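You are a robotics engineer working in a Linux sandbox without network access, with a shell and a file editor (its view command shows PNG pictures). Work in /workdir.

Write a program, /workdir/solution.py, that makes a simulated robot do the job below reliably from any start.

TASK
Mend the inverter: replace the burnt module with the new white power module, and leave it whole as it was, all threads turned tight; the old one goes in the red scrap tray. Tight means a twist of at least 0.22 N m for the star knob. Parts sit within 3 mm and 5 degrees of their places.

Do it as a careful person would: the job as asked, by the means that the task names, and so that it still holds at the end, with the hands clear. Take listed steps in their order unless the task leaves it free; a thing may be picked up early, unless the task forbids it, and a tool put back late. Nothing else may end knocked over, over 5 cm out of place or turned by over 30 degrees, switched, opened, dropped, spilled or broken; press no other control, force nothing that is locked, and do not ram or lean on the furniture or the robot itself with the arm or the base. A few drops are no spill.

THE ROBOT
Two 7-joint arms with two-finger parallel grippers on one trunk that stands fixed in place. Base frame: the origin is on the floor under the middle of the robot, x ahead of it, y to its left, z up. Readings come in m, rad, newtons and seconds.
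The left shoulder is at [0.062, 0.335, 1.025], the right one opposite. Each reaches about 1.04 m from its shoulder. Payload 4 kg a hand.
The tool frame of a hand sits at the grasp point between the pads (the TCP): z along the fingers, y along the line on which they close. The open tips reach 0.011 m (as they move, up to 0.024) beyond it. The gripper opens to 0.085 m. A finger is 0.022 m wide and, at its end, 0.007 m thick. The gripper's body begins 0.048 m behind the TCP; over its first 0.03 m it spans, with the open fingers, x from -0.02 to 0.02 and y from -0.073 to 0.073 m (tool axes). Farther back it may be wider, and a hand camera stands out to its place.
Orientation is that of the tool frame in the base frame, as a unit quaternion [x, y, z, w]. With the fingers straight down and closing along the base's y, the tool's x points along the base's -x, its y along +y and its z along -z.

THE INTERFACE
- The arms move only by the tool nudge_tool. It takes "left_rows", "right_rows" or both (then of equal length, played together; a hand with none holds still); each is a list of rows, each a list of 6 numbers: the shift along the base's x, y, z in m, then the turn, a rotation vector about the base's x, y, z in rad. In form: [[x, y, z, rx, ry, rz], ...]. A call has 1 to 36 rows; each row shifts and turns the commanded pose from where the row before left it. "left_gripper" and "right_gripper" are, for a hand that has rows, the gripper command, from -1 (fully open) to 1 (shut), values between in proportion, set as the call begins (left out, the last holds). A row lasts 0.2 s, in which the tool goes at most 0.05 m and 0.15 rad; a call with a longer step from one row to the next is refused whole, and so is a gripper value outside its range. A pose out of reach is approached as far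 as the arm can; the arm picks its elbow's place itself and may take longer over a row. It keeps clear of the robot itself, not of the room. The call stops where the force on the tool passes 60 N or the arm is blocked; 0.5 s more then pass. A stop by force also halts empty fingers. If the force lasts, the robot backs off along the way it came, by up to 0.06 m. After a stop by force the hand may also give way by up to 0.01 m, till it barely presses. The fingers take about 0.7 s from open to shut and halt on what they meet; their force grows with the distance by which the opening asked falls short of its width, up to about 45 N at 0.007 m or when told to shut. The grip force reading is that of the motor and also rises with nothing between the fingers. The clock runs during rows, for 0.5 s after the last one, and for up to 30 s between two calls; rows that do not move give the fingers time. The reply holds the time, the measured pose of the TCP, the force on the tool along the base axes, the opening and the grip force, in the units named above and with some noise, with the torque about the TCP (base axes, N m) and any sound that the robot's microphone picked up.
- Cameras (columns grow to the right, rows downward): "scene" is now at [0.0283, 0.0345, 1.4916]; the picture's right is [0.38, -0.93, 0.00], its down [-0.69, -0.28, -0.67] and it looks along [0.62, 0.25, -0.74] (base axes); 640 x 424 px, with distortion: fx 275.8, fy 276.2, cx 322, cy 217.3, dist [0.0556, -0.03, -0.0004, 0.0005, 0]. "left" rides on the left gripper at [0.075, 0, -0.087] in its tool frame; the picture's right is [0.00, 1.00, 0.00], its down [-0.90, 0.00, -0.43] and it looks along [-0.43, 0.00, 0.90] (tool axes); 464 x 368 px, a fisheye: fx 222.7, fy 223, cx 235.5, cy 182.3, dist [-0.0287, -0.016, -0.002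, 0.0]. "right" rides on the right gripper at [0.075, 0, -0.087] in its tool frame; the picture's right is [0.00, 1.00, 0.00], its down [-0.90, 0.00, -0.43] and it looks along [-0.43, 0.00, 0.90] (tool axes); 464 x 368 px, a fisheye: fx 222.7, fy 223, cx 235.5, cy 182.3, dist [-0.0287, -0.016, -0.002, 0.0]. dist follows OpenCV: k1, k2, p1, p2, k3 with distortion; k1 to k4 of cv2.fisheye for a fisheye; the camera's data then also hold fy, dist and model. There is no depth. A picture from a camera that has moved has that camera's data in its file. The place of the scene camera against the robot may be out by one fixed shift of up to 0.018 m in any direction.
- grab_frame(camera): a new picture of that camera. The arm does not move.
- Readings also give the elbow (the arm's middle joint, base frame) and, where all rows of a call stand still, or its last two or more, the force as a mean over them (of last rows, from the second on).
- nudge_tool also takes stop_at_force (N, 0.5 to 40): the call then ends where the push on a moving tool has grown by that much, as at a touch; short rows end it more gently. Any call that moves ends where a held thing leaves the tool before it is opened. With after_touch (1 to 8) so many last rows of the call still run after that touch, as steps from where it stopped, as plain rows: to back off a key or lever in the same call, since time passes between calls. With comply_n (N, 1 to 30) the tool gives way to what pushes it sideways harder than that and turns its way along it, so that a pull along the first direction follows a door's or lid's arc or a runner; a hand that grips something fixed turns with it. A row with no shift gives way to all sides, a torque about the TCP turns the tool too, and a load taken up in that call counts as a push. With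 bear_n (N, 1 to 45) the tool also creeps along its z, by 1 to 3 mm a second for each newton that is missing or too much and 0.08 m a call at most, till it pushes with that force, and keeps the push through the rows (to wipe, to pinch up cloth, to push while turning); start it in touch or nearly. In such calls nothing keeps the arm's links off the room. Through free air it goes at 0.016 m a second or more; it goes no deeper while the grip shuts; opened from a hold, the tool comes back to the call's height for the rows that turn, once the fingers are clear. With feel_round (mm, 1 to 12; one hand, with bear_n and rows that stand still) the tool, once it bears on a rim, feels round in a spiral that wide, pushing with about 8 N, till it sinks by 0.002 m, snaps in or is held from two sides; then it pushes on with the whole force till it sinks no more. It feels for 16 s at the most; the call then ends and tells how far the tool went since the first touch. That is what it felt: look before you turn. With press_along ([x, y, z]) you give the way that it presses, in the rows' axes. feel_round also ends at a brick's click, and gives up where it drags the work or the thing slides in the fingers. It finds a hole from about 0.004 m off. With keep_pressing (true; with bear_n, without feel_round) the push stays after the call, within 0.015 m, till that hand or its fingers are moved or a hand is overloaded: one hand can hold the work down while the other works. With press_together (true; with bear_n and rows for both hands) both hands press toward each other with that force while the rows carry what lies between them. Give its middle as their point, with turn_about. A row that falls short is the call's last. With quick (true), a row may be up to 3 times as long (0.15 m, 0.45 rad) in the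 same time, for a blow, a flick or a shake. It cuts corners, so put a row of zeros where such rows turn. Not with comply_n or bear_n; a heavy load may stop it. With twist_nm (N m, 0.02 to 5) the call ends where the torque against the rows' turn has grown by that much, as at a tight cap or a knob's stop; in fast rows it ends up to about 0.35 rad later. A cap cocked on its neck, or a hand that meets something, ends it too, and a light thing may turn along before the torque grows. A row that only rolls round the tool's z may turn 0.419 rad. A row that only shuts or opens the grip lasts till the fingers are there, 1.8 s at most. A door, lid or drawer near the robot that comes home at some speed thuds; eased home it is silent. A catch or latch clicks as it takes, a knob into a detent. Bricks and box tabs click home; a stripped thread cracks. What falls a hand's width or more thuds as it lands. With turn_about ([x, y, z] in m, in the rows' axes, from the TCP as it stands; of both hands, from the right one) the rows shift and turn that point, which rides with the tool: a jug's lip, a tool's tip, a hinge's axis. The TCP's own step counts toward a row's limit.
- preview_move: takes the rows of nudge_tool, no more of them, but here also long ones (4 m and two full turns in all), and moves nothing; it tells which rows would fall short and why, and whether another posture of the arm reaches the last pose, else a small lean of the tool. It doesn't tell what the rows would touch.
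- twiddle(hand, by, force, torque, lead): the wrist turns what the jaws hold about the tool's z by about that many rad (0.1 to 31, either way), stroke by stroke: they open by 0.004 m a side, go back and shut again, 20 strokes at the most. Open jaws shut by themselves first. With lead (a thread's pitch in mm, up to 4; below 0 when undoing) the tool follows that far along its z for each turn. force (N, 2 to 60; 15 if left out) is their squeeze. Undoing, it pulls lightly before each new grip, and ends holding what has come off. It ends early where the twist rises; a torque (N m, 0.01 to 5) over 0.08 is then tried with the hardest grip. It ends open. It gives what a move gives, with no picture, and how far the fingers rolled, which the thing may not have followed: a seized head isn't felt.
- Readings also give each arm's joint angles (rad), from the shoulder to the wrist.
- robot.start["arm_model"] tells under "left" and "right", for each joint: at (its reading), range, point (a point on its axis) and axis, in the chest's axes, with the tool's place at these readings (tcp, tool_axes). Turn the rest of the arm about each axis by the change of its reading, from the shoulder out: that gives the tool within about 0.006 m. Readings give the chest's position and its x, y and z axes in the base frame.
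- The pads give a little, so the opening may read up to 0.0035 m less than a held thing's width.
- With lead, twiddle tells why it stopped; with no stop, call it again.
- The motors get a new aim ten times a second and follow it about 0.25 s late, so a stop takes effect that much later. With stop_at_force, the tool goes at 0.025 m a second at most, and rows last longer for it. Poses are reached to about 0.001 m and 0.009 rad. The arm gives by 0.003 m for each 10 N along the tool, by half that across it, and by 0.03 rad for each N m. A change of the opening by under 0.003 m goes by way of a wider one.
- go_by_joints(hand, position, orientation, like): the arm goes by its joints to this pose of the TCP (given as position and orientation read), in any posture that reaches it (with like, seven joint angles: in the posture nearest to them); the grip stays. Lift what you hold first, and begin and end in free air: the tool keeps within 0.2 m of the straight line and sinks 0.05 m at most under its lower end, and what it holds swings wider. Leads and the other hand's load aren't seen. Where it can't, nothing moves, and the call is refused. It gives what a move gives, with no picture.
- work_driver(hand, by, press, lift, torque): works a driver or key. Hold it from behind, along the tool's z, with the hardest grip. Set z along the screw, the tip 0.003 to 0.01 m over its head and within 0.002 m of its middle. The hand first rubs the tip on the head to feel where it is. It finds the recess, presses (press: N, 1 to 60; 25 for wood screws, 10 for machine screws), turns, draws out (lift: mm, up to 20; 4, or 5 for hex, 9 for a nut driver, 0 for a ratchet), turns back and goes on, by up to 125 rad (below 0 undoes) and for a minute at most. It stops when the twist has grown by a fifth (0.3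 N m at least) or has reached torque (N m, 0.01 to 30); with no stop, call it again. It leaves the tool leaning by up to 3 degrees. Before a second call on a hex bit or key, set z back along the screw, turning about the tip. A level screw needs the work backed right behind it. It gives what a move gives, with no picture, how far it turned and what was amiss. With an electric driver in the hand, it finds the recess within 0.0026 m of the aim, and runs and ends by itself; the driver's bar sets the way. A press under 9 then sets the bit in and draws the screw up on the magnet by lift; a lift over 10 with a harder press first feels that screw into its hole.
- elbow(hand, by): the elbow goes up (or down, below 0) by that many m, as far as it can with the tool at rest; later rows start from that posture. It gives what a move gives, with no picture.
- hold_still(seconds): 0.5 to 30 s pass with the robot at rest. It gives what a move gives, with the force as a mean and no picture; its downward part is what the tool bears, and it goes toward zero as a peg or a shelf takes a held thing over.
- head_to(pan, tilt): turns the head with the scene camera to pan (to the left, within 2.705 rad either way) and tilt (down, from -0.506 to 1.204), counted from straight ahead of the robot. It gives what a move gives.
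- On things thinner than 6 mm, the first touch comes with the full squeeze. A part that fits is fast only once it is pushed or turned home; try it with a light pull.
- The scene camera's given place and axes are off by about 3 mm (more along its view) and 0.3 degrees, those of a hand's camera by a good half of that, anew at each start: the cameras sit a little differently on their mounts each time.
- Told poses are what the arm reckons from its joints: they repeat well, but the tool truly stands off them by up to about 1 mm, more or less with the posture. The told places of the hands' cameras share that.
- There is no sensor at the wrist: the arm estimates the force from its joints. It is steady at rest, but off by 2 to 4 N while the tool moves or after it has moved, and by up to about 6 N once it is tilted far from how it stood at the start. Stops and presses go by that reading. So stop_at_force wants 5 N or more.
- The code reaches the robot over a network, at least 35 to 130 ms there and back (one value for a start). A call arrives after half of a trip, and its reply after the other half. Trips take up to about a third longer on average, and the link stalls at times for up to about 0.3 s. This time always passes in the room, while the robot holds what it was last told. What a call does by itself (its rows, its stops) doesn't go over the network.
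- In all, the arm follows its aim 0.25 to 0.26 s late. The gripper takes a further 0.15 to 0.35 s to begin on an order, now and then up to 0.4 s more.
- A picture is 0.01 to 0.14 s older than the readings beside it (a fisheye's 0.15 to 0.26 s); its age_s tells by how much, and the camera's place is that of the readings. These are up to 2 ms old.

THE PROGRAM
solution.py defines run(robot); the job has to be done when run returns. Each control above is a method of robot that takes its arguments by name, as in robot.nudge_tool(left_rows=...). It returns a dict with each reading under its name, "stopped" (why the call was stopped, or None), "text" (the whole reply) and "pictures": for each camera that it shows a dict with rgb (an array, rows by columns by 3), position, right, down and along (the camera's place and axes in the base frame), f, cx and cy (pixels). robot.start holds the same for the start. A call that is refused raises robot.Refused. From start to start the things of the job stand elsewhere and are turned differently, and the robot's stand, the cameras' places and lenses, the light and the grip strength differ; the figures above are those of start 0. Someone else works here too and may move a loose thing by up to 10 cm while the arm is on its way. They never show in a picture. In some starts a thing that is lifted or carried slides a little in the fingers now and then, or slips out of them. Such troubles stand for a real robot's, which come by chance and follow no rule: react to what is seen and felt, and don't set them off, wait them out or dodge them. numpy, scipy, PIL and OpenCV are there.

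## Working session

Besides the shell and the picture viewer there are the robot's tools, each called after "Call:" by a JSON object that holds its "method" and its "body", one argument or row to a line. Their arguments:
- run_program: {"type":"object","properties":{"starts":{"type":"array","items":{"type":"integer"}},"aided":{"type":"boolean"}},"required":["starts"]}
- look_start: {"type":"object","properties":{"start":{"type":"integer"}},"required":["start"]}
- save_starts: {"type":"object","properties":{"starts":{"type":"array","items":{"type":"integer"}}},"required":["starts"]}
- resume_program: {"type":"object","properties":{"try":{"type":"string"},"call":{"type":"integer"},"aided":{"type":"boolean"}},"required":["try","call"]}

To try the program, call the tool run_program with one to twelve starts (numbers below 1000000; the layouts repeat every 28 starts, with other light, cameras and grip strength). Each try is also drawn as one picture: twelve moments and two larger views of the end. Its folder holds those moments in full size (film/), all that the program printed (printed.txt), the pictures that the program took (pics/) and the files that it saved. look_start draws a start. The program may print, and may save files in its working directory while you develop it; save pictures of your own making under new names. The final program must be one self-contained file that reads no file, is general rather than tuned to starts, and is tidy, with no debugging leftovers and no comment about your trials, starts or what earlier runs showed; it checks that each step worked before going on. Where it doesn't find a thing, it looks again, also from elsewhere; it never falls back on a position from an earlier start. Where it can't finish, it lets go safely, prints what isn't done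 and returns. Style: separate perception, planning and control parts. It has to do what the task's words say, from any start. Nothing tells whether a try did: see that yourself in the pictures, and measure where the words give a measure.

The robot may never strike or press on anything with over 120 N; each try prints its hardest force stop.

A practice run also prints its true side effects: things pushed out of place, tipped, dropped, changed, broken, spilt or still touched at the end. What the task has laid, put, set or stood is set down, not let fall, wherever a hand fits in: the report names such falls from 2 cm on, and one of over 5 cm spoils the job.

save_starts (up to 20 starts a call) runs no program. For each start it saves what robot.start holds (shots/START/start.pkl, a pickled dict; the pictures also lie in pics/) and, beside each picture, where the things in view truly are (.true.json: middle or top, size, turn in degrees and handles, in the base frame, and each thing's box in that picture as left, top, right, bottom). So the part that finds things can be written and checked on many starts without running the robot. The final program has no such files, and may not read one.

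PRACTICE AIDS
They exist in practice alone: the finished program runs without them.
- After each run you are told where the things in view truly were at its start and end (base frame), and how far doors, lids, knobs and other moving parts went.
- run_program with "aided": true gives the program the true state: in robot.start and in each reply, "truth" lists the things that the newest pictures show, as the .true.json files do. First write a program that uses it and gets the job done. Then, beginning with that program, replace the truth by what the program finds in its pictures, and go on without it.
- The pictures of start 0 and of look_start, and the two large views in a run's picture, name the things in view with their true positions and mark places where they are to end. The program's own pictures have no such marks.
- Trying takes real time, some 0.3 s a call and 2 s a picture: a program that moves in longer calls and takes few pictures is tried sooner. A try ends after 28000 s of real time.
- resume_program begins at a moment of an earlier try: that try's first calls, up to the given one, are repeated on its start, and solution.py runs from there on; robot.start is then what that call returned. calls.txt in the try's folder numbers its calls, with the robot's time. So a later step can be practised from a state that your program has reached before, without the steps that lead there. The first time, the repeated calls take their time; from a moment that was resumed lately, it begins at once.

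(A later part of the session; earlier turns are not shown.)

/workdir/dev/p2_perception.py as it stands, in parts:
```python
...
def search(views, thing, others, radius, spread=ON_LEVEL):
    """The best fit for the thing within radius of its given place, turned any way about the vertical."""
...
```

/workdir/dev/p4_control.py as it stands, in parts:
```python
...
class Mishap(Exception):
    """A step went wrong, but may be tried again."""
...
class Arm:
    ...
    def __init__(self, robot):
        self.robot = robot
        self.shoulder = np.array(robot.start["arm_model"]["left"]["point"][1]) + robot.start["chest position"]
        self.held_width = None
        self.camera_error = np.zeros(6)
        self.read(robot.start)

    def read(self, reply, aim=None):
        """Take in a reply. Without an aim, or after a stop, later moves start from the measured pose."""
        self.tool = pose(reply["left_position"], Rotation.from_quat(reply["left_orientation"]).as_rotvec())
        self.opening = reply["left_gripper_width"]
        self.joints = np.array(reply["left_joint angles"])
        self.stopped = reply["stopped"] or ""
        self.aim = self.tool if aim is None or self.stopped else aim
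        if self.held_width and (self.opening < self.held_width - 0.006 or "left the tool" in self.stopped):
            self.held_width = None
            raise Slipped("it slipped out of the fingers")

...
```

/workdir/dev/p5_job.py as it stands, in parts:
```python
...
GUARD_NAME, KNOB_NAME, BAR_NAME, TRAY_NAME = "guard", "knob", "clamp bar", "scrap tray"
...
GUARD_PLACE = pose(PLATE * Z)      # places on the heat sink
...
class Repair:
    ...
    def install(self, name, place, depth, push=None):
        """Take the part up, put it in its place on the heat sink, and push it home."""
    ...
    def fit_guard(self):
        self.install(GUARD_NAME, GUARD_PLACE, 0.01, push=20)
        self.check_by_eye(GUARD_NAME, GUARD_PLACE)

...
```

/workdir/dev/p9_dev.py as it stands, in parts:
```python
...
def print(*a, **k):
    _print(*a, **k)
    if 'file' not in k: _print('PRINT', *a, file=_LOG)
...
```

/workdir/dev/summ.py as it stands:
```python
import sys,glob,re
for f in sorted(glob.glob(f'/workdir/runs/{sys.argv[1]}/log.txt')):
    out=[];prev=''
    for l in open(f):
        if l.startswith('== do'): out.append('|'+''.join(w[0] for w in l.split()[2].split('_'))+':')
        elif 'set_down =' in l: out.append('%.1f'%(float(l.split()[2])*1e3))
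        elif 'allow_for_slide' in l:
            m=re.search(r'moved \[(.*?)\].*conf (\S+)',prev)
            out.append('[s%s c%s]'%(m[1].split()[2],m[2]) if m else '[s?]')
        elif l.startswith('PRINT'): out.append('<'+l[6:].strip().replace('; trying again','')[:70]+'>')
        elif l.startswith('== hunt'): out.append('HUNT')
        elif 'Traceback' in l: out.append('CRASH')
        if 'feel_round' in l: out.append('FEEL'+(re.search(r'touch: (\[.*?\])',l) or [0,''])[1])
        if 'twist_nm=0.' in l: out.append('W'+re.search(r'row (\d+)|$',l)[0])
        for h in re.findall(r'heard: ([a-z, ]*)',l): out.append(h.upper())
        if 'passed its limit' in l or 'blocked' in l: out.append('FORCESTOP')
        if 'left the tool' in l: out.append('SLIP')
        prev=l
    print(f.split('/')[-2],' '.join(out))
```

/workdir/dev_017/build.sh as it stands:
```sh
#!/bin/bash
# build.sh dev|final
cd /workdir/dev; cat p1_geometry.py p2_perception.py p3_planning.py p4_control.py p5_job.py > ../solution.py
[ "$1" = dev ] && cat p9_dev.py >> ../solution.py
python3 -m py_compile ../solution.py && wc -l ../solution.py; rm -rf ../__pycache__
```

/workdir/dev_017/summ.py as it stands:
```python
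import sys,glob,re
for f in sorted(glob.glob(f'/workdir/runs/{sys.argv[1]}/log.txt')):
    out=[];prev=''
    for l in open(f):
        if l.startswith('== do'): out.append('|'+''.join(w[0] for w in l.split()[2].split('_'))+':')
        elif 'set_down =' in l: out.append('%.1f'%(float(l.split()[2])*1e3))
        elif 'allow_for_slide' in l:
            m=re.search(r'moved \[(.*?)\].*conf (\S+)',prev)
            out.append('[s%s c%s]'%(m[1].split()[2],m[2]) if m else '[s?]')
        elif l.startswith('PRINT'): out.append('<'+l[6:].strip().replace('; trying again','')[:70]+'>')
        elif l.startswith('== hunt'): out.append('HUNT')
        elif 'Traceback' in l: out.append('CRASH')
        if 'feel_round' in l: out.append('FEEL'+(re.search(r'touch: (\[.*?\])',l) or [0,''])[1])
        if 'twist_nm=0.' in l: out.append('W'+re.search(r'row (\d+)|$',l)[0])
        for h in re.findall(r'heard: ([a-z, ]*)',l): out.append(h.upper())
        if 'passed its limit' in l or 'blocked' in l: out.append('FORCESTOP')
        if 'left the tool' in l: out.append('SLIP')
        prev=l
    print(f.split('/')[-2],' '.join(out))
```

```bash
cd /workdir && wc -l dev/p[1-5]*.py; sed -e 's/PIC .*/PIC/' runs/018_start10/log.txt | cut -c1-200 | sed -n '/== park/,$p'; for s in 14 4 13; do echo; sed -n '/do fit_guard/,$p' runs/018_start$s/log.txt | grep 'heard\|  fit_pose\|slide\|set_down\|=20\|search' | cut -c1-200; done
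```

```text
  236 dev/p1_geometry.py
  332 dev/p2_perception.py
  133 dev/p3_planning.py
  130 dev/p4_control.py
  472 dev/p5_job.py
 1303 total
== park
26 t55 nudge_tool left_rows=14x sum [  9.9 245.   65. ] 0.1 -> [674.9 579.1 926.4] yaw -89.9 tilt 0.0 w 0.0456 F [0.0, 0.3, -0.4] Tz 0.08 j7 -1.011  
27 t60 nudge_tool left_rows=21x sum [  0.1   0.  -97.3] 0.0 stop_at_force=15 -> [675.5 578.5 828.4] yaw -90.0 tilt 0.0 w 0.0456 F [-0.3, 0.1, 0.9] Tz -0.12 j7 -0.969  
28 t63 nudge_tool left_rows=11x sum [ -0.2   0.3 -41.8] 0.0 stop_at_force=7.0 -> [675.6 579.5 803.1] yaw -90.0 tilt 0.2 w 0.0456 F [0.1, 0.1, 2.0] Tz -0.13 j7 -0.96 stopped in row 9: TOUCH 
29 t64 nudge_tool left_rows=5x sum [  0.    0.  -16.3] 0.0 stop_at_force=7.0 -> [676.  579.5 803.1] yaw -90.0 tilt 0.2 w 0.0456 F [0.4, 2.1, 1.2] Tz -0.14 j7 -0.962 stopped in row 4: TOUCH 
      set_down = 0.004299996604516531 
30 t65 nudge_tool left_rows=1x sum [0. 0. 0.] 0.0 left_gripper=-0.65 -> [675.1 579.  803.1] yaw -90.0 tilt 0.2 w 0.07 F [1.1, 0.6, -0.1] Tz -0.11 j7 -0.96  
31 t67 nudge_tool left_rows=7x sum [ 0.  0. 30.] 0.0 -> [675.4 579.2 832.8] yaw -89.9 tilt 0.2 w 0.07 F [-0.8, 0.5, -0.7] Tz -0.1 j7 -0.972  
== do fit_guard
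== close_on guard
32 t68 nudge_tool left_rows=1x sum [0. 0. 0.] 0.0 left_gripper=-1.0 -> [675.4 579.2 832.9] yaw -90.0 tilt 0.2 w 0.0848 F [0.0, 0.2, -0.7] Tz -0.08 j7 -0.972  
33 t70 nudge_tool left_rows=3x sum [ 1.1  0.1 19.8] -0.2 -> [676.5 579.1 852.7] yaw -89.9 tilt 0.2 w 0.0848 F [-0.6, 0.2, 0.4] Tz 0.02 j7 -0.983  
34 PIC
      fit_pose guard [674.4 579.  740.1] yaw 90.0 tilt 0.0 moved [-1.7 -0.3 -0.   0.   0.   1.3] vis 1.00 conf 1.00 ref 0.00 
35 t71 nudge_tool left_rows=1x sum [0. 0. 0.] 0.0 left_gripper=-0.65 -> [676.4 579.  852.4] yaw -90.0 tilt 0.2 w 0.07 F [0.1, 0.1, 0.2] Tz 0.03 j7 -0.983  
36 t73 nudge_tool left_rows=3x sum [-1.9 -0.2  0. ] -0.0 -> [674.  579.2 852.3] yaw -89.9 tilt 0.2 w 0.07 F [1.1, 0.3, 1.6] Tz 0.1 j7 -0.977  
37 t74 nudge_tool left_rows=5x sum [  0.2  -0.1 -19.7] -0.1 stop_at_force=15 -> [674.3 579.  832.7] yaw -90.0 tilt 0.2 w 0.07 F [-0.7, 0.9, 1.2] Tz 0.07 j7 -0.97  
38 t77 nudge_tool left_rows=9x sum [  0.1  -0.  -34.9] -0.0 stop_at_force=10 -> [674.4 578.4 797.4] yaw -90.0 tilt 0.2 w 0.07 F [0.3, 0.9, 1.1] Tz 0.06 j7 -0.962  
39 t78 nudge_tool left_rows=1x sum [0. 0. 0.] 0.0 left_gripper=1 -> [674.4 579.2 797.7] yaw -90.0 tilt 0.3 w 0.0456 F [-1.4, -0.4, 0.3] Tz 0.12 j7 -0.965  
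40 PIC
      fit_pose guard [674.1 578.7 740.1] yaw 90.0 tilt 0.0 moved [-0.3 -0.2 -0.  -0.   0.   0.9] vis 0.52 conf 1.00 ref 0.00 
41 t80 nudge_tool left_rows=5x sum [ 0.  0. 20.] 0.0 stop_at_force=20 -> [674.7 579.5 817.8] yaw -89.9 tilt 0.3 w 0.0456 F [0.0, 0.9, -2.1] Tz 0.05 j7 -0.974  
== fit_in
42 t84 nudge_tool left_rows=15x sum [ -94.2 -244.8   82.2] -0.0 -> [580.  333.9 899.8] yaw -89.8 tilt 0.5 w 0.0456 F [0.1, 1.4, -1.3] Tz 0.01 j7 -1.258  
43 PIC
      fit_pose heat sink [664.8 334.3 740.1] yaw 90.1 tilt 0.0 moved [-0.4  0.3  0.  -0.  -0.   2.7] vis 0.44 conf 1.00 ref 0.00 
      slide_of guard [579.6 333.3 842.1] yaw 90.2 tilt 0.2 moved [ 0.  -0.  -0.1  0.   0.  -0. ] vis 0.52 conf 1.00 ref 0.00 
      allow_for_slide = 0.0 [-0.4  0.  57.6] yaw -0.0 tilt 0.3
44 t86 nudge_tool left_rows=5x sum [85.   0.8  0. ] 0.0 -> [665.3 335.1 899. ] yaw -89.8 tilt 0.5 w 0.0456 F [-0.3, -0.3, 1.0] Tz 0.07 j7 -1.312  
45 t89 nudge_tool left_rows=8x sum [ -0.1  -0.2 -32.8] -0.0 stop_at_force=15 -> [664.9 335.2 866.5] yaw -90.0 tilt 0.0 w 0.0456 F [0.0, 0.3, 0.0] Tz 0.06 j7 -1.299  
46 t90 nudge_tool left_rows=3x sum [ 0.1 -0.2 -9.9] 0.0 stop_at_force=15 -> [665.1 334.9 857.3] yaw -90.0 tilt 0.0 w 0.0456 F [0.3, 0.0, 0.3] Tz 0.05 j7 -1.295  
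47 t92 nudge_tool left_rows=8x sum [ -0.   -0.1 -28.3] 0.0 stop_at_force=7.0 -> [665.5 334.8 840.8] yaw -90.0 tilt 0.4 w 0.0456 F [1.1, 1.0, -1.9] Tz 0.08 j7 -1.288 stopped in row 7: TOUCH ['heard: sn
48 t93 nudge_tool left_rows=4x sum [  0.    0.  -12.1] 0.0 stop_at_force=7.0 -> [665.5 334.8 840.8] yaw -90.0 tilt 0.4 w 0.0456 F [-0.1, 1.2, 1.2] Tz 0.06 j7 -1.288 stopped in row 3: TOUCH 
      set_down = 9.989940533395789e-05 
49 t95 nudge_tool left_rows=4x sum [  0.   0. -12.] 0.0 stop_at_force=20 -> [665.5 334.8 840.8] yaw -90.0 tilt 0.4 w 0.0456 F [0.1, 1.4, 1.2] Tz 0.06 j7 -1.29 stopped in row 4: TOUCH 
50 t96 nudge_tool left_rows=1x sum [0. 0. 0.] 0.0 left_gripper=-0.65 -> [665.5 334.8 840.8] yaw -90.0 tilt 0.4 w 0.07 F [0.1, 1.2, 1.5] Tz 0.08 j7 -1.29  
51 t98 nudge_tool left_rows=7x sum [ 0.  0. 30.] 0.0 -> [665.2 334.5 870.8] yaw -90.0 tilt 0.4 w 0.07 F [-0.1, 0.8, -0.6] Tz -0.05 j7 -1.302  
== check_by_eye guard
52 t100 nudge_tool left_rows=1x sum [0. 0. 0.] 0.0 left_gripper=-1.0 -> [665.2 334.5 870.6] yaw -90.0 tilt 0.4 w 0.0848 F [0.2, 1.1, -0.5] Tz -0.03 j7 -1.302  
53 t101 nudge_tool left_rows=5x sum [ -0.2 -55.5  29.3] 0.0 -> [665.1 278.9 900.1] yaw -90.0 tilt 0.3 w 0.0848 F [0.1, 0.9, 1.7] Tz -0.04 j7 -1.412  
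54 PIC
      fit_pose heat sink [664.9 333.8 740.1] yaw 90.0 tilt 0.0 moved [ 0.1 -0.6 -0.  -0.  -0.  -2.1] vis 0.74 conf 0.92 ref 0.00 
      fit_pose guard [665.2 333.8 783.1] yaw 89.9 tilt 0.0 moved [ 0.2  0.1 -0.  -0.   0.  -0.6] vis 0.85 conf 0.99 ref 0.00 
== withdraw
55 t103 nudge_tool left_rows=1x sum [0. 0. 0.] 0.0 left_gripper=-1.0 -> [665.1 279.1 900.3] yaw -90.0 tilt 0.3 w 0.0848 F [0.0, 0.7, 2.2] Tz -0.01 j7 -1.412  
56 t105 nudge_tool left_rows=7x sum [ 0.  0. 30.] 0.0 -> [664.8 279.2 930.2] yaw -90.0 tilt 0.2 w 0.0848 F [0.0, 1.0, -1.8] Tz 0.01 j7 -1.426  
57 t107 nudge_tool left_rows=9x sum [-100.    0.   60.] 0.0 -> [565.  279.3 990.1] yaw -90.0 tilt 0.2 w 0.0848 F [1.6, 0.6, 0.1] Tz 0.12 j7 -1.433  
58 t111 twiddle hand=left by=0.3 lead=1.25 force=15 -> [565.2 279.4 990. ] yaw -90.0 tilt 0.2 w 0.0 F [0.8, 0.3, 0.2] Tz 0.15 j7 -1.433 the jaws are shut, and hold nothing ['fingers rolled: 0.0', 'str
PRINT 0.0

      fit_pose guard [560.  503.2 739.2] yaw 90.1 tilt 0.0 moved [-0.6  0.3  0.  -0.  -0.  -3.7] vis 1.00 conf 1.00 ref 0.00 
      fit_pose guard [559.9 503.  739.2] yaw 90.0 tilt 0.0 moved [-0.1 -0.2 -0.  -0.  -0.  -0.9] vis 0.51 conf 1.00 ref 0.00 
42 t78 nudge_tool left_rows=5x sum [ 0.  0. 20.] 0.0 stop_at_force=20 -> [560.4 502.8 816.8] yaw -90.2 tilt 0.3 w 0.0455 F [-0.1, 0.3, -0.9] Tz 0.12 j7 -0.951  
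      fit_pose heat sink [664.9 284.  739.2] yaw 90.2 tilt 0.0 moved [-0.   0.3  0.  -0.  -0.   4.3] vis 0.44 conf 1.00 ref 0.00 
      slide_of guard [580.4 284.2 841.7] yaw 90.0 tilt 0.1 moved [-0.   0.   0.7 -0.  -0.   0. ] vis 0.51 conf 0.85 ref 0.00 
      allow_for_slide = 0.0 [ 0.5  0.  57.9] yaw -0.2 tilt 0.3
48 t89 nudge_tool left_rows=8x sum [  0.3  -0.  -28. ] -0.2 stop_at_force=7.0 -> [665.1 283.  840.3] yaw -90.2 tilt 0.3 w 0.0455 F [-0.9, 0.1, 0.3] Tz 0.14 j7 -1.426 stopped in row 7: TOUCH ['heard: s
      set_down = 0.00020190942192600467 
50 t91 nudge_tool left_rows=4x sum [  0.   0. -12.] 0.0 stop_at_force=20 -> [665.1 283.  840.2] yaw -90.2 tilt 0.3 w 0.0455 F [-6.7, 0.2, 18.6] Tz 0.11 j7 -1.426  
      fit_pose heat sink [664.4 283.9 739.2] yaw 90.2 tilt 0.0 moved [-0.5 -0.1  0.  -0.   0.  -0.1] vis 0.74 conf 0.87 ref 0.00 
      fit_pose guard [664.7 283.3 782.2] yaw 90.1 tilt 0.0 moved [ 0.4 -0.6 -0.  -0.   0.  -2.3] vis 0.83 conf 0.99 ref 0.00 

      fit_pose guard [571.8 561.  739.3] yaw 89.8 tilt 0.0 moved [ 0.4  0.6 -0.   0.  -0.  -0.3] vis 1.00 conf 1.00 ref 0.00 
      fit_pose guard [571.3 560.8 739.3] yaw 89.8 tilt 0.0 moved [-0.4 -0.2  0.   0.   0.  -0.7] vis 0.49 conf 1.00 ref 0.00 
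44 t86 nudge_tool left_rows=5x sum [ 0.  0. 20.] 0.0 stop_at_force=20 -> [571.4 561.9 817.7] yaw -90.2 tilt 0.3 w 0.0457 F [-0.9, 0.4, -1.4] Tz -0.15 j7 -0.808  
      fit_pose heat sink [666.1 334.6 739.3] yaw 89.6 tilt 0.0 moved [ 0.6 -0.3  0.  -0.  -0.  -2. ] vis 0.45 conf 1.00 ref 0.00 
      slide_of guard [580.4 335.2 841.3] yaw 89.8 tilt 0.0 moved [-0. -0.  0.  0. -0.  0.] vis 0.49 conf 1.00 ref 0.00 
      allow_for_slide = 0.0 [-0.3  0.  57.3] yaw 0.1 tilt 0.2
50 t97 nudge_tool left_rows=8x sum [  0.2  -0.1 -28.2] -0.1 stop_at_force=7.0 -> [665.3 335.1 839.9] yaw -90.5 tilt 0.3 w 0.0457 F [-0.8, -1.1, -2.0] Tz 0.0 j7 -1.271 stopped in row 7: TOUCH ['heard: 
      set_down = 0.00030066063435575316 
52 t100 nudge_tool left_rows=4x sum [  0.   0. -12.] 0.0 stop_at_force=20 -> [665.3 335.1 839.9] yaw -90.5 tilt 0.1 w 0.0457 F [-1.0, -0.8, -0.1] Tz 0.04 j7 -1.271 stopped in row 4: TOUCH 
      fit_pose heat sink [665.9 334.3 739.3] yaw 89.8 tilt 0.0 moved [-0.2 -0.2  0.   0.   0.   3.9] vis 0.74 conf 0.99 ref 0.00 
      fit_pose guard [665.8 333.7 782.3] yaw 89.5 tilt 0.0 moved [-0.2 -0.7 -0.  -0.  -0.  -5.5] vis 0.86 conf 0.99 ref 0.00 

      fit_pose guard [540.2 316.7 739.6] yaw 89.9 tilt 0.0 moved [-0.7  0.1 -0.   0.  -0.   1.9] vis 1.00 conf 1.00 ref 0.00 
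      fit_pose guard [540.1 316.5 739.6] yaw 89.8 tilt 0.0 moved [-0.1 -0.2 -0.  -0.   0.  -2. ] vis 0.51 conf 1.00 ref 0.00 
44 t80 nudge_tool left_rows=5x sum [ 0.  0. 20.] 0.0 stop_at_force=20 -> [539.9 316.2 817.6] yaw -90.3 tilt 0.3 w 0.0456 F [-0.6, 0.8, -1.1] Tz 0.04 j7 -1.251  
      fit_pose heat sink [665.6 285.9 739.6] yaw 89.8 tilt 0.0 moved [ 0.3  0.5  0.  -0.  -0.  -1.3] vis 0.46 conf 1.00 ref 0.00 
      slide_of guard [580.2 285.6 841.2] yaw 89.8 tilt 0.0 moved [-0.  -0.   0.4  0.  -0.   0. ] vis 0.51 conf 1.00 ref 0.00 
      allow_for_slide = 0.0 [-0.1  0.  58.5] yaw -0.1 tilt 0.3
50 t90 nudge_tool left_rows=8x sum [ -0.1   0.2 -28.1] 0.0 stop_at_force=7.0 -> [665.5 285.3 841.4] yaw -90.3 tilt 0.3 w 0.0456 F [-0.7, -0.3, -0.8] Tz 0.13 j7 -1.395 stopped in row 7: TOUCH ['heard: 
      set_down = 0.0003000027757758088 
52 t93 nudge_tool left_rows=4x sum [  0.   0. -12.] 0.0 stop_at_force=20 -> [665.5 285.3 841.4] yaw -90.3 tilt 0.3 w 0.0456 F [-0.9, 0.5, -0.1] Tz 0.01 j7 -1.395 stopped in row 4: TOUCH 
      fit_pose heat sink [665.4 285.7 739.6] yaw 89.9 tilt 0.0 moved [-0.2 -0.3  0.   0.  -0.   1. ] vis 0.74 conf 1.00 ref 0.00 
      fit_pose guard [665.5 286.  782.6] yaw 89.8 tilt 0.0 moved [ 0.1  0.4 -0.  -0.  -0.  -0.5] vis 0.86 conf 0.99 ref 0.00 
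```

```bash
cd /workdir && grep -h -o "heard.*" runs/018*/log.txt | sort | uniq -c; python3 - <<'E'
def sub(f,a,b,n=1):
    s=open(f).read(); assert s.count(a)>=1,(f,a); assert n==0 or s.count(a)==n,(f,a,s.count(a)); open(f,'w').write(s.replace(a,b))
p='/workdir/dev/p4_control.py'
sub(p,'''        self.stopped = reply["stopped"] or ""
''','''        self.stopped = reply["stopped"] or ""
        self.snaps += "snap" in reply["text"]
''')
sub(p,'''        self.held_width = None
        self.camera_error''','''        self.held_width = None
        self.snaps = 0             # how many have been heard
        self.camera_error''')
p='/workdir/dev/p5_job.py'
sub(p,'''        self.install(GUARD_NAME, GUARD_PLACE, 0.01, push=20)
''','''        snaps = self.arm.snaps
        self.install(GUARD_NAME, GUARD_PLACE, 0.01, push=20)
        if self.arm.snaps == snaps:
            raise Mishap("it did not snap in")
''')
s=open('/workdir/dev/summ.py').read()
s=s.replace("""            m=re.search(r'moved \\[(.*?)\\].*conf (\\S+)',prev)""","""            m=re.search(r'moved \\[(.*?)\\].*conf (\\S+)',prev)""").replace("        elif l.startswith('PRINT')","        elif 'feel_top =' in l: out.append('top%.1f'%(float(l.split()[2])*1e3))\n        elif l.startswith('PRINT')").replace("[:70]","[:60]")
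s=s.replace("print(f.split('/')[-2],' '.join(out))","print(f.split('/')[-2],' '.join(out).replace('<The inverter is mended, and the burnt module lies in the scr>','DONE').replace('Wrow ','W'))")
open('/workdir/dev/summ.py','w').write(s)
E
dev/build.sh dev
```

```text
      4 heard: pop']
      4 heard: snap']
1371 ../solution.py
```

Call:
{"method": "run_program", "body": {
  "starts": [10,11,18,19,20,21,22,24,25,27,6,26],
  "aided": true
}}

```text
start 10: the program ran to its end; ended at 826 s after 235 calls; force stops 0; side effects: none; picture: runs/019_start10/film.png
truly, at the start (base frame, m): white power module middle [0.665, 0.371, 0.795], turned -90.0 degrees; white power module middle [0.53, 0.252, 0.752], turned -98.0 degrees; blue clamp bar middle [0.665, 0.335, 0.81], turned -90.0 degrees; orange finger guard middle [0.665, 0.335, 0.816], turned -90.0 degrees; burnt module middle [0.665, 0.299, 0.795], turned -90.0 degrees; red scrap tray top [0.72, 0.157, 0.744], turned -90.0 degrees; finned heat sink middle [0.665, 0.335, 0.783], turned -90.0 degrees; grey caddy middle [0.651, -0.025, 0.753], turned -90.0 degrees
truly, at the end (base frame, m): white power module middle [0.659, 0.366, 0.795], turned -91.0 degrees; white power module middle [0.658, 0.294, 0.795], turned -90.0 degrees; blue clamp bar middle [0.658, 0.33, 0.81], turned -91.0 degrees; orange finger guard middle [0.658, 0.33, 0.816], turned -91.0 degrees; burnt module middle [0.72, 0.156, 0.756], turned -90.0 degrees; red scrap tray top [0.72, 0.157, 0.744], turned -90.0 degrees; finned heat sink middle [0.658, 0.33, 0.783], turned -91.0 degrees; red scrap tray middle [0.72, 0.157, 0.751], turned -90.0 degrees; grey caddy middle [0.651, -0.025, 0.753], turned -90.0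 degrees; leaflet middle [0.934, 0.332, 0.873], turned -84.0 degrees
fit new module: it did not go home; trying again
The inverter is mended, and the burnt module lies in the scrap tray.

start 11: the program ran to its end; ended at 758 s after 208 calls; force stops 1, the hardest at 60 N; side effects: none; picture: runs/019_start11/film.png
truly, at the start (base frame, m): white power module middle [0.665, 0.371, 0.795], turned -90.0 degrees; white power module middle [0.561, 0.311, 0.752], turned -99.0 degrees; blue clamp bar middle [0.665, 0.335, 0.81], turned -90.0 degrees; orange finger guard middle [0.665, 0.335, 0.816], turned -90.0 degrees; burnt module middle [0.665, 0.299, 0.795], turned -90.0 degrees; red scrap tray top [0.676, 0.147, 0.744], turned -105.0 degrees; finned heat sink middle [0.665, 0.335, 0.783], turned -90.0 degrees; grey caddy middle [0.651, -0.025, 0.753], turned -90.0 degrees
truly, at the end (base frame, m): white power module middle [0.665, 0.371, 0.795], turned -90.0 degrees; white power module middle [0.665, 0.299, 0.795], turned -91.0 degrees; blue clamp bar middle [0.665, 0.336, 0.81], turned -90.0 degrees; orange finger guard middle [0.665, 0.335, 0.816], turned -90.0 degrees; burnt module middle [0.675, 0.147, 0.756], turned -104.0 degrees; red scrap tray top [0.676, 0.147, 0.744], turned -105.0 degrees; finned heat sink middle [0.665, 0.335, 0.783], turned -90.0 degrees; red scrap tray middle [0.676, 0.147, 0.751], turned -105.0 degrees; grey caddy middle [0.651, -0.025, 0.753], turned -90.0 degrees; leaflet middle [0.934, 0.384, 0.873], turned -77.0 degrees
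The inverter is mended, and the burnt module lies in the scrap tray.

start 18: the program ran to its end; ended at 756 s after 212 calls; force stops 0; side effects: none; picture: runs/019_start18/film.png
truly, at the start (base frame, m): white power module middle [0.665, 0.371, 0.795], turned -90.0 degrees; white power module middle [0.569, 0.122, 0.752], turned 151.0 degrees; blue clamp bar middle [0.665, 0.335, 0.81], turned -90.0 degrees; orange finger guard middle [0.665, 0.335, 0.816], turned -90.0 degrees; burnt module middle [0.665, 0.299, 0.795], turned -90.0 degrees; red scrap tray top [0.72, 0.157, 0.744], turned -90.0 degrees; finned heat sink middle [0.665, 0.335, 0.783], turned -90.0 degrees; grey caddy middle [0.651, -0.025, 0.753], turned -90.0 degrees
truly, at the end (base frame, m): white power module middle [0.666, 0.371, 0.795], turned -90.0 degrees; white power module middle [0.666, 0.299, 0.795], turned -90.0 degrees; blue clamp bar middle [0.666, 0.335, 0.81], turned -90.0 degrees; orange finger guard middle [0.665, 0.335, 0.816], turned -90.0 degrees; burnt module middle [0.723, 0.157, 0.756], turned -90.0 degrees; red scrap tray top [0.722, 0.157, 0.744], turned -90.0 degrees; finned heat sink middle [0.665, 0.335, 0.783], turned -90.0 degrees; red scrap tray middle [0.722, 0.157, 0.751], turned -90.0 degrees; leaflet middle [0.934, 0.361, 0.873], turned -103.0 degrees; grey caddy middle [0.651, -0.025, 0.753], turned -90.0 degrees
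The inverter is mended, and the burnt module lies in the scrap tray.

start 19: the program ran to its end; ended at 767 s after 210 calls; force stops 1, the hardest at 60 N; side effects: none; picture: runs/019_start19/film.png
truly, at the start (base frame, m): white power module middle [0.665, 0.471, 0.795], turned -90.0 degrees; white power module middle [0.516, 0.28, 0.752], turned -14.0 degrees; blue clamp bar middle [0.665, 0.435, 0.81], turned -90.0 degrees; orange finger guard middle [0.665, 0.435, 0.816], turned -90.0 degrees; burnt module middle [0.665, 0.399, 0.795], turned -90.0 degrees; red scrap tray top [0.694, 0.266, 0.744], turned -84.0 degrees; finned heat sink middle [0.665, 0.435, 0.783], turned -90.0 degrees
truly, at the end (base frame, m): white power module middle [0.666, 0.471, 0.795], turned -90.0 degrees; white power module middle [0.666, 0.398, 0.795], turned 91.0 degrees; blue clamp bar middle [0.666, 0.435, 0.81], turned -90.0 degrees; orange finger guard middle [0.665, 0.434, 0.816], turned -90.0 degrees; burnt module middle [0.696, 0.264, 0.756], turned -84.0 degrees; red scrap tray top [0.696, 0.266, 0.744], turned -84.0 degrees; finned heat sink middle [0.665, 0.434, 0.783], turned -90.0 degrees; red scrap tray middle [0.696, 0.266, 0.751], turned -84.0 degrees; leaflet middle [0.924, 0.436, 0.873], turned -92.0 degrees; grey caddy middle [0.651, 0.075, 0.753], turned -90.0 degrees
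The inverter is mended, and the burnt module lies in the scrap tray.

start 20: the program ran to its end; ended at 766 s after 208 calls; force stops 0; side effects: none; picture: runs/019_start20/film.png
truly, at the start (base frame, m): white power module middle [0.665, 0.471, 0.795], turned -90.0 degrees; white power module middle [0.561, 0.317, 0.752], turned 82.0 degrees; blue clamp bar middle [0.665, 0.435, 0.81], turned -90.0 degrees; orange finger guard middle [0.665, 0.435, 0.816], turned -90.0 degrees; burnt module middle [0.665, 0.399, 0.795], turned -90.0 degrees; red scrap tray top [0.72, 0.257, 0.744], turned -90.0 degrees; finned heat sink middle [0.665, 0.435, 0.783], turned -90.0 degrees; grey caddy middle [0.651, 0.075, 0.753], turned -90.0 degrees
truly, at the end (base frame, m): white power module middle [0.665, 0.471, 0.795], turned -91.0 degrees; white power module middle [0.665, 0.399, 0.795], turned 90.0 degrees; blue clamp bar middle [0.666, 0.436, 0.81], turned -90.0 degrees; orange finger guard middle [0.665, 0.435, 0.816], turned -90.0 degrees; burnt module middle [0.721, 0.257, 0.756], turned -90.0 degrees; red scrap tray top [0.72, 0.257, 0.744], turned -90.0 degrees; finned heat sink middle [0.665, 0.435, 0.783], turned -90.0 degrees; red scrap tray middle [0.72, 0.257, 0.751], turned -90.0 degrees; grey caddy middle [0.651, 0.075, 0.753], turned -90.0 degrees; leaflet middle [0.937, 0.477, 0.873], turned -72.0 degrees
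The inverter is mended, and the burnt module lies in the scrap tray.

start 21: the program ran to its end; ended at 778 s after 226 calls; force stops 0; side effects: none; picture: runs/019_start21/film.png
truly, at the start (base frame, m): white power module middle [0.665, 0.321, 0.795], turned -90.0 degrees; white power module middle [0.541, 0.156, 0.752], turned 23.0 degrees; blue clamp bar middle [0.665, 0.285, 0.81], turned -90.0 degrees; orange finger guard middle [0.665, 0.285, 0.816], turned -90.0 degrees; burnt module middle [0.665, 0.249, 0.795], turned -90.0 degrees; red scrap tray top [0.72, 0.107, 0.744], turned -90.0 degrees; finned heat sink middle [0.665, 0.285, 0.783], turned -90.0 degrees; tone generator cord middle [0.52, 0.891, 0.779]
truly, at the end (base frame, m): white power module middle [0.666, 0.321, 0.795], turned -90.0 degrees; white power module middle [0.666, 0.249, 0.795], turned 90.0 degrees; blue clamp bar middle [0.666, 0.286, 0.81], turned -90.0 degrees; orange finger guard middle [0.665, 0.285, 0.816], turned -90.0 degrees; burnt module middle [0.721, 0.106, 0.756], turned -90.0 degrees; red scrap tray top [0.72, 0.107, 0.744], turned -90.0 degrees; finned heat sink middle [0.665, 0.285, 0.783], turned -90.0 degrees; red scrap tray middle [0.72, 0.107, 0.751], turned -90.0 degrees; grey caddy middle [0.651, -0.075, 0.753], turned -90.0 degrees; leaflet middle [0.963, 0.278, 0.873], turned -90.0 degrees
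fit guard: it slipped out of the fingers; trying again
The inverter is mended, and the burnt module lies in the scrap tray.

start 22: the program ran to its end; ended at 412 s after 113 calls; force stops 0; side effects: none; picture: runs/019_start22/film.png
truly, at the start (base frame, m): white power module middle [0.665, 0.321, 0.795], turned -90.0 degrees; white power module middle [0.585, 0.132, 0.752], turned -37.0 degrees; blue clamp bar middle [0.665, 0.285, 0.81], turned -90.0 degrees; orange finger guard middle [0.665, 0.285, 0.816], turned -90.0 degrees; burnt module middle [0.665, 0.249, 0.795], turned -90.0 degrees; red scrap tray top [0.72, 0.107, 0.744], turned -90.0 degrees; finned heat sink middle [0.665, 0.285, 0.783], turned -90.0 degrees; grey caddy middle [0.651, -0.075, 0.753], turned -90.0 degrees
truly, at the end (base frame, m): white power module middle [0.665, 0.321, 0.795], turned -90.0 degrees; white power module middle [0.585, 0.132, 0.752], turned -37.0 degrees; blue clamp bar middle [0.585, 0.292, 0.745], turned -69.0 degrees; star knob middle [0.675, 0.455, 0.751], turned -61.0 degrees; orange finger guard middle [0.561, 0.505, 0.772], turned -90.0 degrees; burnt module middle [0.665, 0.249, 0.795], turned -90.0 degrees; red scrap tray top [0.72, 0.107, 0.744], turned -90.0 degrees; finned heat sink middle [0.665, 0.285, 0.783], turned -90.0 degrees; red scrap tray middle [0.72, 0.107, 0.751], turned -90.0 degrees
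take off bar: it slipped out of the fingers; trying again
take off bar: the fingers met something on the way down; trying again
take off bar: the fingers met something on the way down; trying again
take off bar: the fingers met something on the way down; trying again
take off bar: the fingers met something on the way down; trying again
Stopped: it went wrong too often. Not done: take off bar, find burnt module, scrap burnt module, fit new module, fit bar, fit knob, tighten knob, fit guard

start 24: the program ran to its end; ended at 756 s after 211 calls; force stops 0; side effects: none; picture: runs/019_start24/film.png
truly, at the start (base frame, m): white power module middle [0.665, 0.471, 0.795], turned -90.0 degrees; white power module middle [0.592, 0.259, 0.752], turned 131.0 degrees; blue clamp bar middle [0.665, 0.435, 0.81], turned -90.0 degrees; orange finger guard middle [0.665, 0.435, 0.816], turned -90.0 degrees; burnt module middle [0.665, 0.399, 0.795], turned -90.0 degrees; red scrap tray top [0.72, 0.257, 0.744], turned -90.0 degrees; finned heat sink middle [0.665, 0.435, 0.783], turned -90.0 degrees; red scrap tray middle [0.72, 0.257, 0.751], turned -90.0 degrees; grey caddy middle [0.651, 0.075, 0.753], turned -90.0 degrees
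truly, at the end (base frame, m): white power module middle [0.665, 0.47, 0.795], turned -90.0 degrees; white power module middle [0.666, 0.398, 0.795], turned 90.0 degrees; blue clamp bar middle [0.665, 0.435, 0.81], turned -90.0 degrees; orange finger guard middle [0.665, 0.434, 0.816], turned -90.0 degrees; burnt module middle [0.721, 0.257, 0.756], turned -90.0 degrees; red scrap tray top [0.721, 0.257, 0.744], turned -90.0 degrees; finned heat sink middle [0.665, 0.434, 0.783], turned -90.0 degrees; red scrap tray middle [0.721, 0.257, 0.751], turned -90.0 degrees; leaflet middle [0.934, 0.42, 0.873], turned -92.0 degrees; grey caddy middle [0.651, 0.075, 0.753], turned -90.0 degrees
The inverter is mended, and the burnt module lies in the scrap tray.

start 25: the program ran to its end; ended at 792 s after 226 calls; force stops 1, the hardest at 60 N; side effects: none; picture: runs/019_start25/film.png
truly, at the start (base frame, m): white power module middle [0.665, 0.371, 0.795], turned -90.0 degrees; white power module middle [0.536, 0.143, 0.752], turned -172.0 degrees; blue clamp bar middle [0.665, 0.335, 0.81], turned -90.0 degrees; orange finger guard middle [0.665, 0.335, 0.816], turned -90.0 degrees; burnt module middle [0.665, 0.299, 0.795], turned -90.0 degrees; red scrap tray top [0.72, 0.157, 0.744], turned -90.0 degrees; finned heat sink middle [0.665, 0.335, 0.783], turned -90.0 degrees
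truly, at the end (base frame, m): white power module middle [0.666, 0.371, 0.795], turned -90.0 degrees; white power module middle [0.665, 0.299, 0.795], turned -90.0 degrees; blue clamp bar middle [0.665, 0.335, 0.81], turned -90.0 degrees; orange finger guard middle [0.665, 0.335, 0.816], turned -90.0 degrees; burnt module middle [0.724, 0.156, 0.756], turned -90.0 degrees; red scrap tray top [0.723, 0.157, 0.744], turned -90.0 degrees; finned heat sink middle [0.665, 0.335, 0.783], turned -90.0 degrees; red scrap tray middle [0.723, 0.157, 0.751], turned -90.0 degrees; leaflet middle [0.918, 0.404, 0.873], turned -84.0 degrees; grey caddy middle [0.651, -0.025, 0.753], turned -90.0 degrees
take off bar: it slipped out of the fingers; trying again
The inverter is mended, and the burnt module lies in the scrap tray.

start 27: the program ran to its end; ended at 810 s after 227 calls; force stops 0; side effects: none; picture: runs/019_start27/film.png
truly, at the start (base frame, m): white power module middle [0.665, 0.321, 0.795], turned -90.0 degrees; white power module middle [0.565, 0.16, 0.752], turned -138.0 degrees; blue clamp bar middle [0.665, 0.285, 0.81], turned -90.0 degrees; orange finger guard middle [0.665, 0.285, 0.816], turned -90.0 degrees; burnt module middle [0.665, 0.249, 0.795], turned -90.0 degrees; red scrap tray top [0.705, 0.121, 0.744], turned 35.0 degrees; finned heat sink middle [0.665, 0.285, 0.783], turned -90.0 degrees; grey caddy middle [0.651, -0.075, 0.753], turned -90.0 degrees; red scrap tray middle [0.705, 0.121, 0.751], turned 35.0 degrees
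truly, at the end (base frame, m): white power module middle [0.666, 0.321, 0.795], turned -90.0 degrees; white power module middle [0.665, 0.249, 0.795], turned -90.0 degrees; blue clamp bar middle [0.665, 0.286, 0.81], turned -90.0 degrees; orange finger guard middle [0.665, 0.285, 0.816], turned -90.0 degrees; burnt module middle [0.707, 0.121, 0.756], turned -145.0 degrees; red scrap tray top [0.705, 0.121, 0.744], turned 35.0 degrees; finned heat sink middle [0.665, 0.285, 0.783], turned -90.0 degrees; red scrap tray middle [0.705, 0.121, 0.751], turned 35.0 degrees; leaflet middle [0.918, 0.338, 0.873], turned -98.0 degrees; grey caddy middle [0.651, -0.075, 0.753], turned -90.0 degrees
The inverter is mended, and the burnt module lies in the scrap tray.

start 6: the program ran to its end; ended at 796 s after 224 calls; force stops 0; side effects: none; picture: runs/019_start6/film.png
truly, at the start (base frame, m): white power module middle [0.665, 0.371, 0.795], turned -90.0 degrees; white power module middle [0.55, 0.136, 0.752], turned 164.0 degrees; blue clamp bar middle [0.665, 0.335, 0.81], turned -90.0 degrees; orange finger guard middle [0.665, 0.335, 0.816], turned -90.0 degrees; burnt module middle [0.665, 0.299, 0.795], turned -90.0 degrees; red scrap tray top [0.72, 0.157, 0.744], turned -90.0 degrees; grey caddy middle [0.651, -0.025, 0.753], turned -90.0 degrees
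truly, at the end (base frame, m): white power module middle [0.665, 0.371, 0.795], turned -90.0 degrees; white power module middle [0.666, 0.299, 0.795], turned -90.0 degrees; blue clamp bar middle [0.666, 0.335, 0.81], turned -90.0 degrees; orange finger guard middle [0.666, 0.334, 0.816], turned -90.0 degrees; burnt module middle [0.724, 0.157, 0.756], turned -90.0 degrees; red scrap tray top [0.722, 0.157, 0.744], turned -90.0 degrees; finned heat sink middle [0.666, 0.334, 0.783], turned -90.0 degrees; red scrap tray middle [0.722, 0.157, 0.751], turned -90.0 degrees; grey caddy middle [0.651, -0.025, 0.753], turned -90.0 degrees; leaflet middle [0.951, 0.342, 0.873], turned -87.0 degrees
fit bar: the fingers did not close on it; trying again
The inverter is mended, and the burnt module lies in the scrap tray.

start 26: the program ran to its end; ended at 785 s after 211 calls; force stops 0; side effects: none; picture: runs/019_start26/film.png
truly, at the start (base frame, m): white power module middle [0.665, 0.321, 0.795], turned -90.0 degrees; white power module middle [0.588, 0.106, 0.752], turned 7.0 degrees; blue clamp bar middle [0.665, 0.285, 0.81], turned -90.0 degrees; orange finger guard middle [0.665, 0.285, 0.816], turned -90.0 degrees; burnt module middle [0.665, 0.249, 0.795], turned -90.0 degrees; red scrap tray top [0.712, 0.119, 0.744], turned 74.0 degrees; grey caddy middle [0.651, -0.075, 0.753], turned -90.0 degrees; finned heat sink middle [0.665, 0.285, 0.783], turned -90.0 degrees
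truly, at the end (base frame, m): white power module middle [0.666, 0.321, 0.795], turned -90.0 degrees; white power module middle [0.666, 0.249, 0.795], turned 90.0 degrees; blue clamp bar middle [0.666, 0.285, 0.81], turned -90.0 degrees; orange finger guard middle [0.665, 0.285, 0.816], turned -90.0 degrees; burnt module middle [0.717, 0.118, 0.756], turned -106.0 degrees; red scrap tray top [0.715, 0.118, 0.744], turned 74.0 degrees; finned heat sink middle [0.665, 0.285, 0.783], turned -90.0 degrees; red scrap tray middle [0.715, 0.118, 0.751], turned 74.0 degrees; grey caddy middle [0.651, -0.075, 0.753], turned -90.0 degrees; leaflet middle [0.942, 0.316, 0.873], turned -107.0 degrees
The inverter is mended, and the burnt module lies in the scrap tray.
```

```bash
cd /workdir; python3 dev/summ.py '019*' | cut -c1-600; for s in 11 19 25; do grep -B3 -A2 "passed its limit\|blocked" runs/019_start$s/log.txt | sed -e 's/PIC .*/PIC/' | cut -c1-330; echo; done
```

```text
019_start10 |s: |tog: POP -0.4 |tok: 2.4 |tob: 0.3 |fbm: |sbm: 0.1 |fnm: [s0.7 c0.61] 4.3 [s3.4 c0.20] FEEL[-0.0025, -0.0019, 0.0006] <fit new module: it did not go home> 4.1 [s0.3 c0.46] 0.3 -0.3 top829.4 -0.5 top829.2 |fb: [s2.7 c0.92] 0.1 |fk: [s0. c0.83] -0.4 |tk: W3 |fg: [s-0.4 c1.00] SNAP 0.1 DONE
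019_start11 |s: |tog: POP -0.4 |tok: 3.0 |tob: 0.1 |fbm: |sbm: 0.1 |fnm: [s0.2 c0.48] 0.0 -0.1 top828.9 -0.2 top828.8 |fb: FORCESTOP [s-0.1 c1.00] 0.1 |fk: [s0. c0.67] -0.1 |tk: W3 |fg: [s0.5 c0.98] SNAP 0.2 DONE
019_start18 |s: |tog: POP 5.6 |tok: 2.1 |tob: 0.0 |fbm: |sbm: -0.2 |fnm: [s-0.8 c0.47] 9.6 [s-6.4 c0.45] FEEL[-0.001, -0.0012, -0.0052] 0.6 top828.6 0.8 top828.8 |fb: [s-0.7 c0.85] -0.0 |fk: [s0. c0.88] -0.4 |tk: W7 W3 |fg: [s0.5 c1.00] SNAP -0.0 DONE
019_start19 |s: |tog: POP -0.1 |tok: 3.9 |tob: -0.0 |fbm: |sbm: 0.1 |fnm: [s1.9 c0.94] 0.0 -0.1 top828.4 -0.2 top828.3 |fb: FORCESTOP [s0.2 c0.97] -0.2 |fk: [s0.2 c0.85] -0.2 |tk: W3 |fg: [s0.1 c1.00] SNAP 0.0 DONE
019_start20 |s: |tog: POP -0.5 |tok: 4.7 |tob: -0.2 |fbm: |sbm: 0.1 |fnm: [s-0.2 c0.53] -0.1 0.1 top828.9 -0.1 top828.7 |fb: [s0.1 c0.98] 0.2 |fk: [s-0.6 c0.91] -0.2 |tk: W3 |fg: [s0.5 c0.96] SNAP 0.4 DONE
019_start21 |s: |tog: POP -0.2 |tok: 1.3 |tob: 0.3 |fbm: |sbm: 3.1 |fnm: [s0.5 c0.57] 2.8 [s-3.6 c0.47] -0.3 top828.1 -0.1 top828.3 |fb: [s0.4 c1.00] 1.3 |fk: [s0.1 c0.94] -0.3 |tk: W3 |fg: SLIP <fit guard: it slipped out of the fingers> HUNT [s-7.7 c1.00] SNAP -0.1 DONE
019_start22 |s: |tog: POP 6.7 |tok: 2.5 |tob: THUD SLIP <take off bar: it slipped out of the fingers> HUNT <take off bar: the fingers met something on the way down> <take off bar: the fingers met something on the way down> <take off bar: the fingers met something on the way down> <take off bar: the fingers met something on the way down> <Stopped: it went wrong too often. Not done: take off bar, fi>
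019_start24 |s: |tog: POP -0.4 |tok: 2.4 |tob: -0.3 |fbm: |sbm: 0.2 |fnm: [s0.1 c0.54] 6.0 [s-3.8 c0.52] 0.8 top829.1 0.9 top829.2 |fb: [s-1.3 c0.83] 2.4 |fk: [s0.3 c0.91] -0.1 |tk: W8 W3 |fg: [s-1.7 c0.68] SNAP -1.3 DONE
019_start25 |s: |tog: POP -0.2 |tok: 0.9 |tob: SLIP <take off bar: it slipped out of the fingers> HUNT 0.2 |fbm: |sbm: -0.0 |fnm: [s-0.2 c0.45] 0.2 0.2 top829.2 0.4 top829.4 |fb: FORCESTOP [s0.8 c1.00] 0.1 |fk: [s-0.9 c0.91] 0.1 |tk: W7 W3 |fg: [s-3.1 c0.92] SNAP 0.6 DONE
019_start26 |s: |tog: POP 0.0 |tok: 1.8 |tob: 0.2 |fbm: |sbm: 0.0 |fnm: [s-4.2 c0.60] 1.7 0.5 top827.9 0.8 top828.2 |fb: [s-0.2 c0.92] 20.3 [s-0.7 c0.98] FEEL[-0.0004, -0.0004, -0.0203] |fk: [s0. c0.91] -0.2 |tk: W21 W3 |fg: [s0.7 c1.00] SNAP -0.2 DONE
019_start27 |s: HUNT HUNT |tog: POP -0.2 |tok: 3.4 |tob: 0.0 |fbm: |sbm: -0.1 |fnm: [s0.5 c0.58] -0.1 0.6 top828.8 0.7 top828.9 |fb: [s3.2 c0.97] -0.2 |fk: [s-0.1 c0.86] -0.4 |tk: W3 |fg: [s0.1 c1.00] SNAP 0.2 DONE
019_start6 |s: |tog: POP -0.3 |tok: 2.7 |tob: 0.2 |fbm: |sbm: 0.0 |fnm: [s0.8 c0.71] -0.1 0.4 top829.0 0.3 top828.9 |fb: <fit bar: the fingers did not close on it> HUNT [s-0.3 c0.98] 0.2 |fk: [s1.4 c0.97] -0.6 |tk: W6 W3 |fg: [s0. c1.00] SNAP 0.3 DONE
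      feel_top = 0.8288 
== do fit_bar
== close_on clamp bar
121 t431 nudge_tool left_rows=1x sum [0. 0. 0.] 0.0 left_gripper=-1.0 -> [664.8 371.  828.4] yaw -90.0 tilt 0.3 w 0.0684 F [-1.7, 1.2, -0.4] Tz -0.03 j7 -1.304 stopped in row 1: the force on the tool passed its limit at 60 N (the readings are from after the stop); the commanded pose is now the measured one ['stops so far: 1, the
122 t434 nudge_tool left_rows=11x sum [-120.1 -190.8   30. ] -0.0 -> [545.5 180.2 859.5] yaw -90.0 tilt 0.4 w 0.0356 F [-0.7, 1.9, -1.7] Tz -0.1 j7 -1.628  ['stops so far: 1, the hardest at 60 N']
123 t437 nudge_tool left_rows=9x sum [ -0.4  -0.  -36.9] -0.0 stop_at_force=15 -> [544.4 180.  822.6] yaw -90.0 tilt 0.4 w 0.0356 F [1.6, 0.8, -0.5] Tz 0.04 j7 -1.606  ['stops so far: 1, the hardest at 60 N']

      feel_top = 0.8283 
== do fit_bar
== close_on clamp bar
121 t439 nudge_tool left_rows=1x sum [0. 0. 0.] 0.0 left_gripper=-1.0 -> [666.  469.4 830.1] yaw -90.4 tilt 0.1 w 0.0528 F [-0.5, -0.4, -1.9] Tz 0.16 j7 -1.159 stopped in row 1: the force on the tool passed its limit at 60 N (the readings are from after the stop); the commanded pose is now the measured one ['stops so far: 1, the
122 t441 nudge_tool left_rows=7x sum [-124.5  -35.3   15. ] 0.3 -> [541.6 434.2 844.7] yaw -90.4 tilt 0.1 w 0.0348 F [-0.9, -1.3, -0.5] Tz 0.04 j7 -1.115  ['stops so far: 1, the hardest at 60 N']
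123 t443 nudge_tool left_rows=6x sum [ -0.1  -0.1 -23.3] 0.1 stop_at_force=15 -> [541.3 434.2 820.6] yaw -89.8 tilt 0.3 w 0.0348 F [-0.8, -0.5, -0.3] Tz 0.13 j7 -1.108  ['stops so far: 1, the hardest at 60 N']

      feel_top = 0.8294 
== do fit_bar
== close_on clamp bar
138 t465 nudge_tool left_rows=1x sum [0. 0. 0.] 0.0 left_gripper=-1.0 -> [665.7 371.4 830.4] yaw -89.9 tilt 0.6 w 0.0576 F [-1.9, -1.9, -1.2] Tz -0.08 j7 -1.3 stopped in row 1: the force on the tool passed its limit at 60 N (the readings are from after the stop); the commanded pose is now the measured one ['stops so far: 1, the 
139 t468 nudge_tool left_rows=12x sum [-50.3 243.6  10. ] 73.7 -> [615.2 615.9 839.6] yaw -16.1 tilt 0.6 w 0.0332 F [-2.9, -1.0, -1.4] Tz -0.2 j7 -2.079  ['stops so far: 1, the hardest at 60 N']
140 t470 nudge_tool left_rows=5x sum [  0.1  -0.5 -17.9] -0.1 stop_at_force=15 -> [615.9 615.  822.1] yaw -16.1 tilt 0.3 w 0.0332 F [-0.8, -1.4, -0.8] Tz -0.03 j7 -2.066  ['stops so far: 1, the hardest at 60 N']
```

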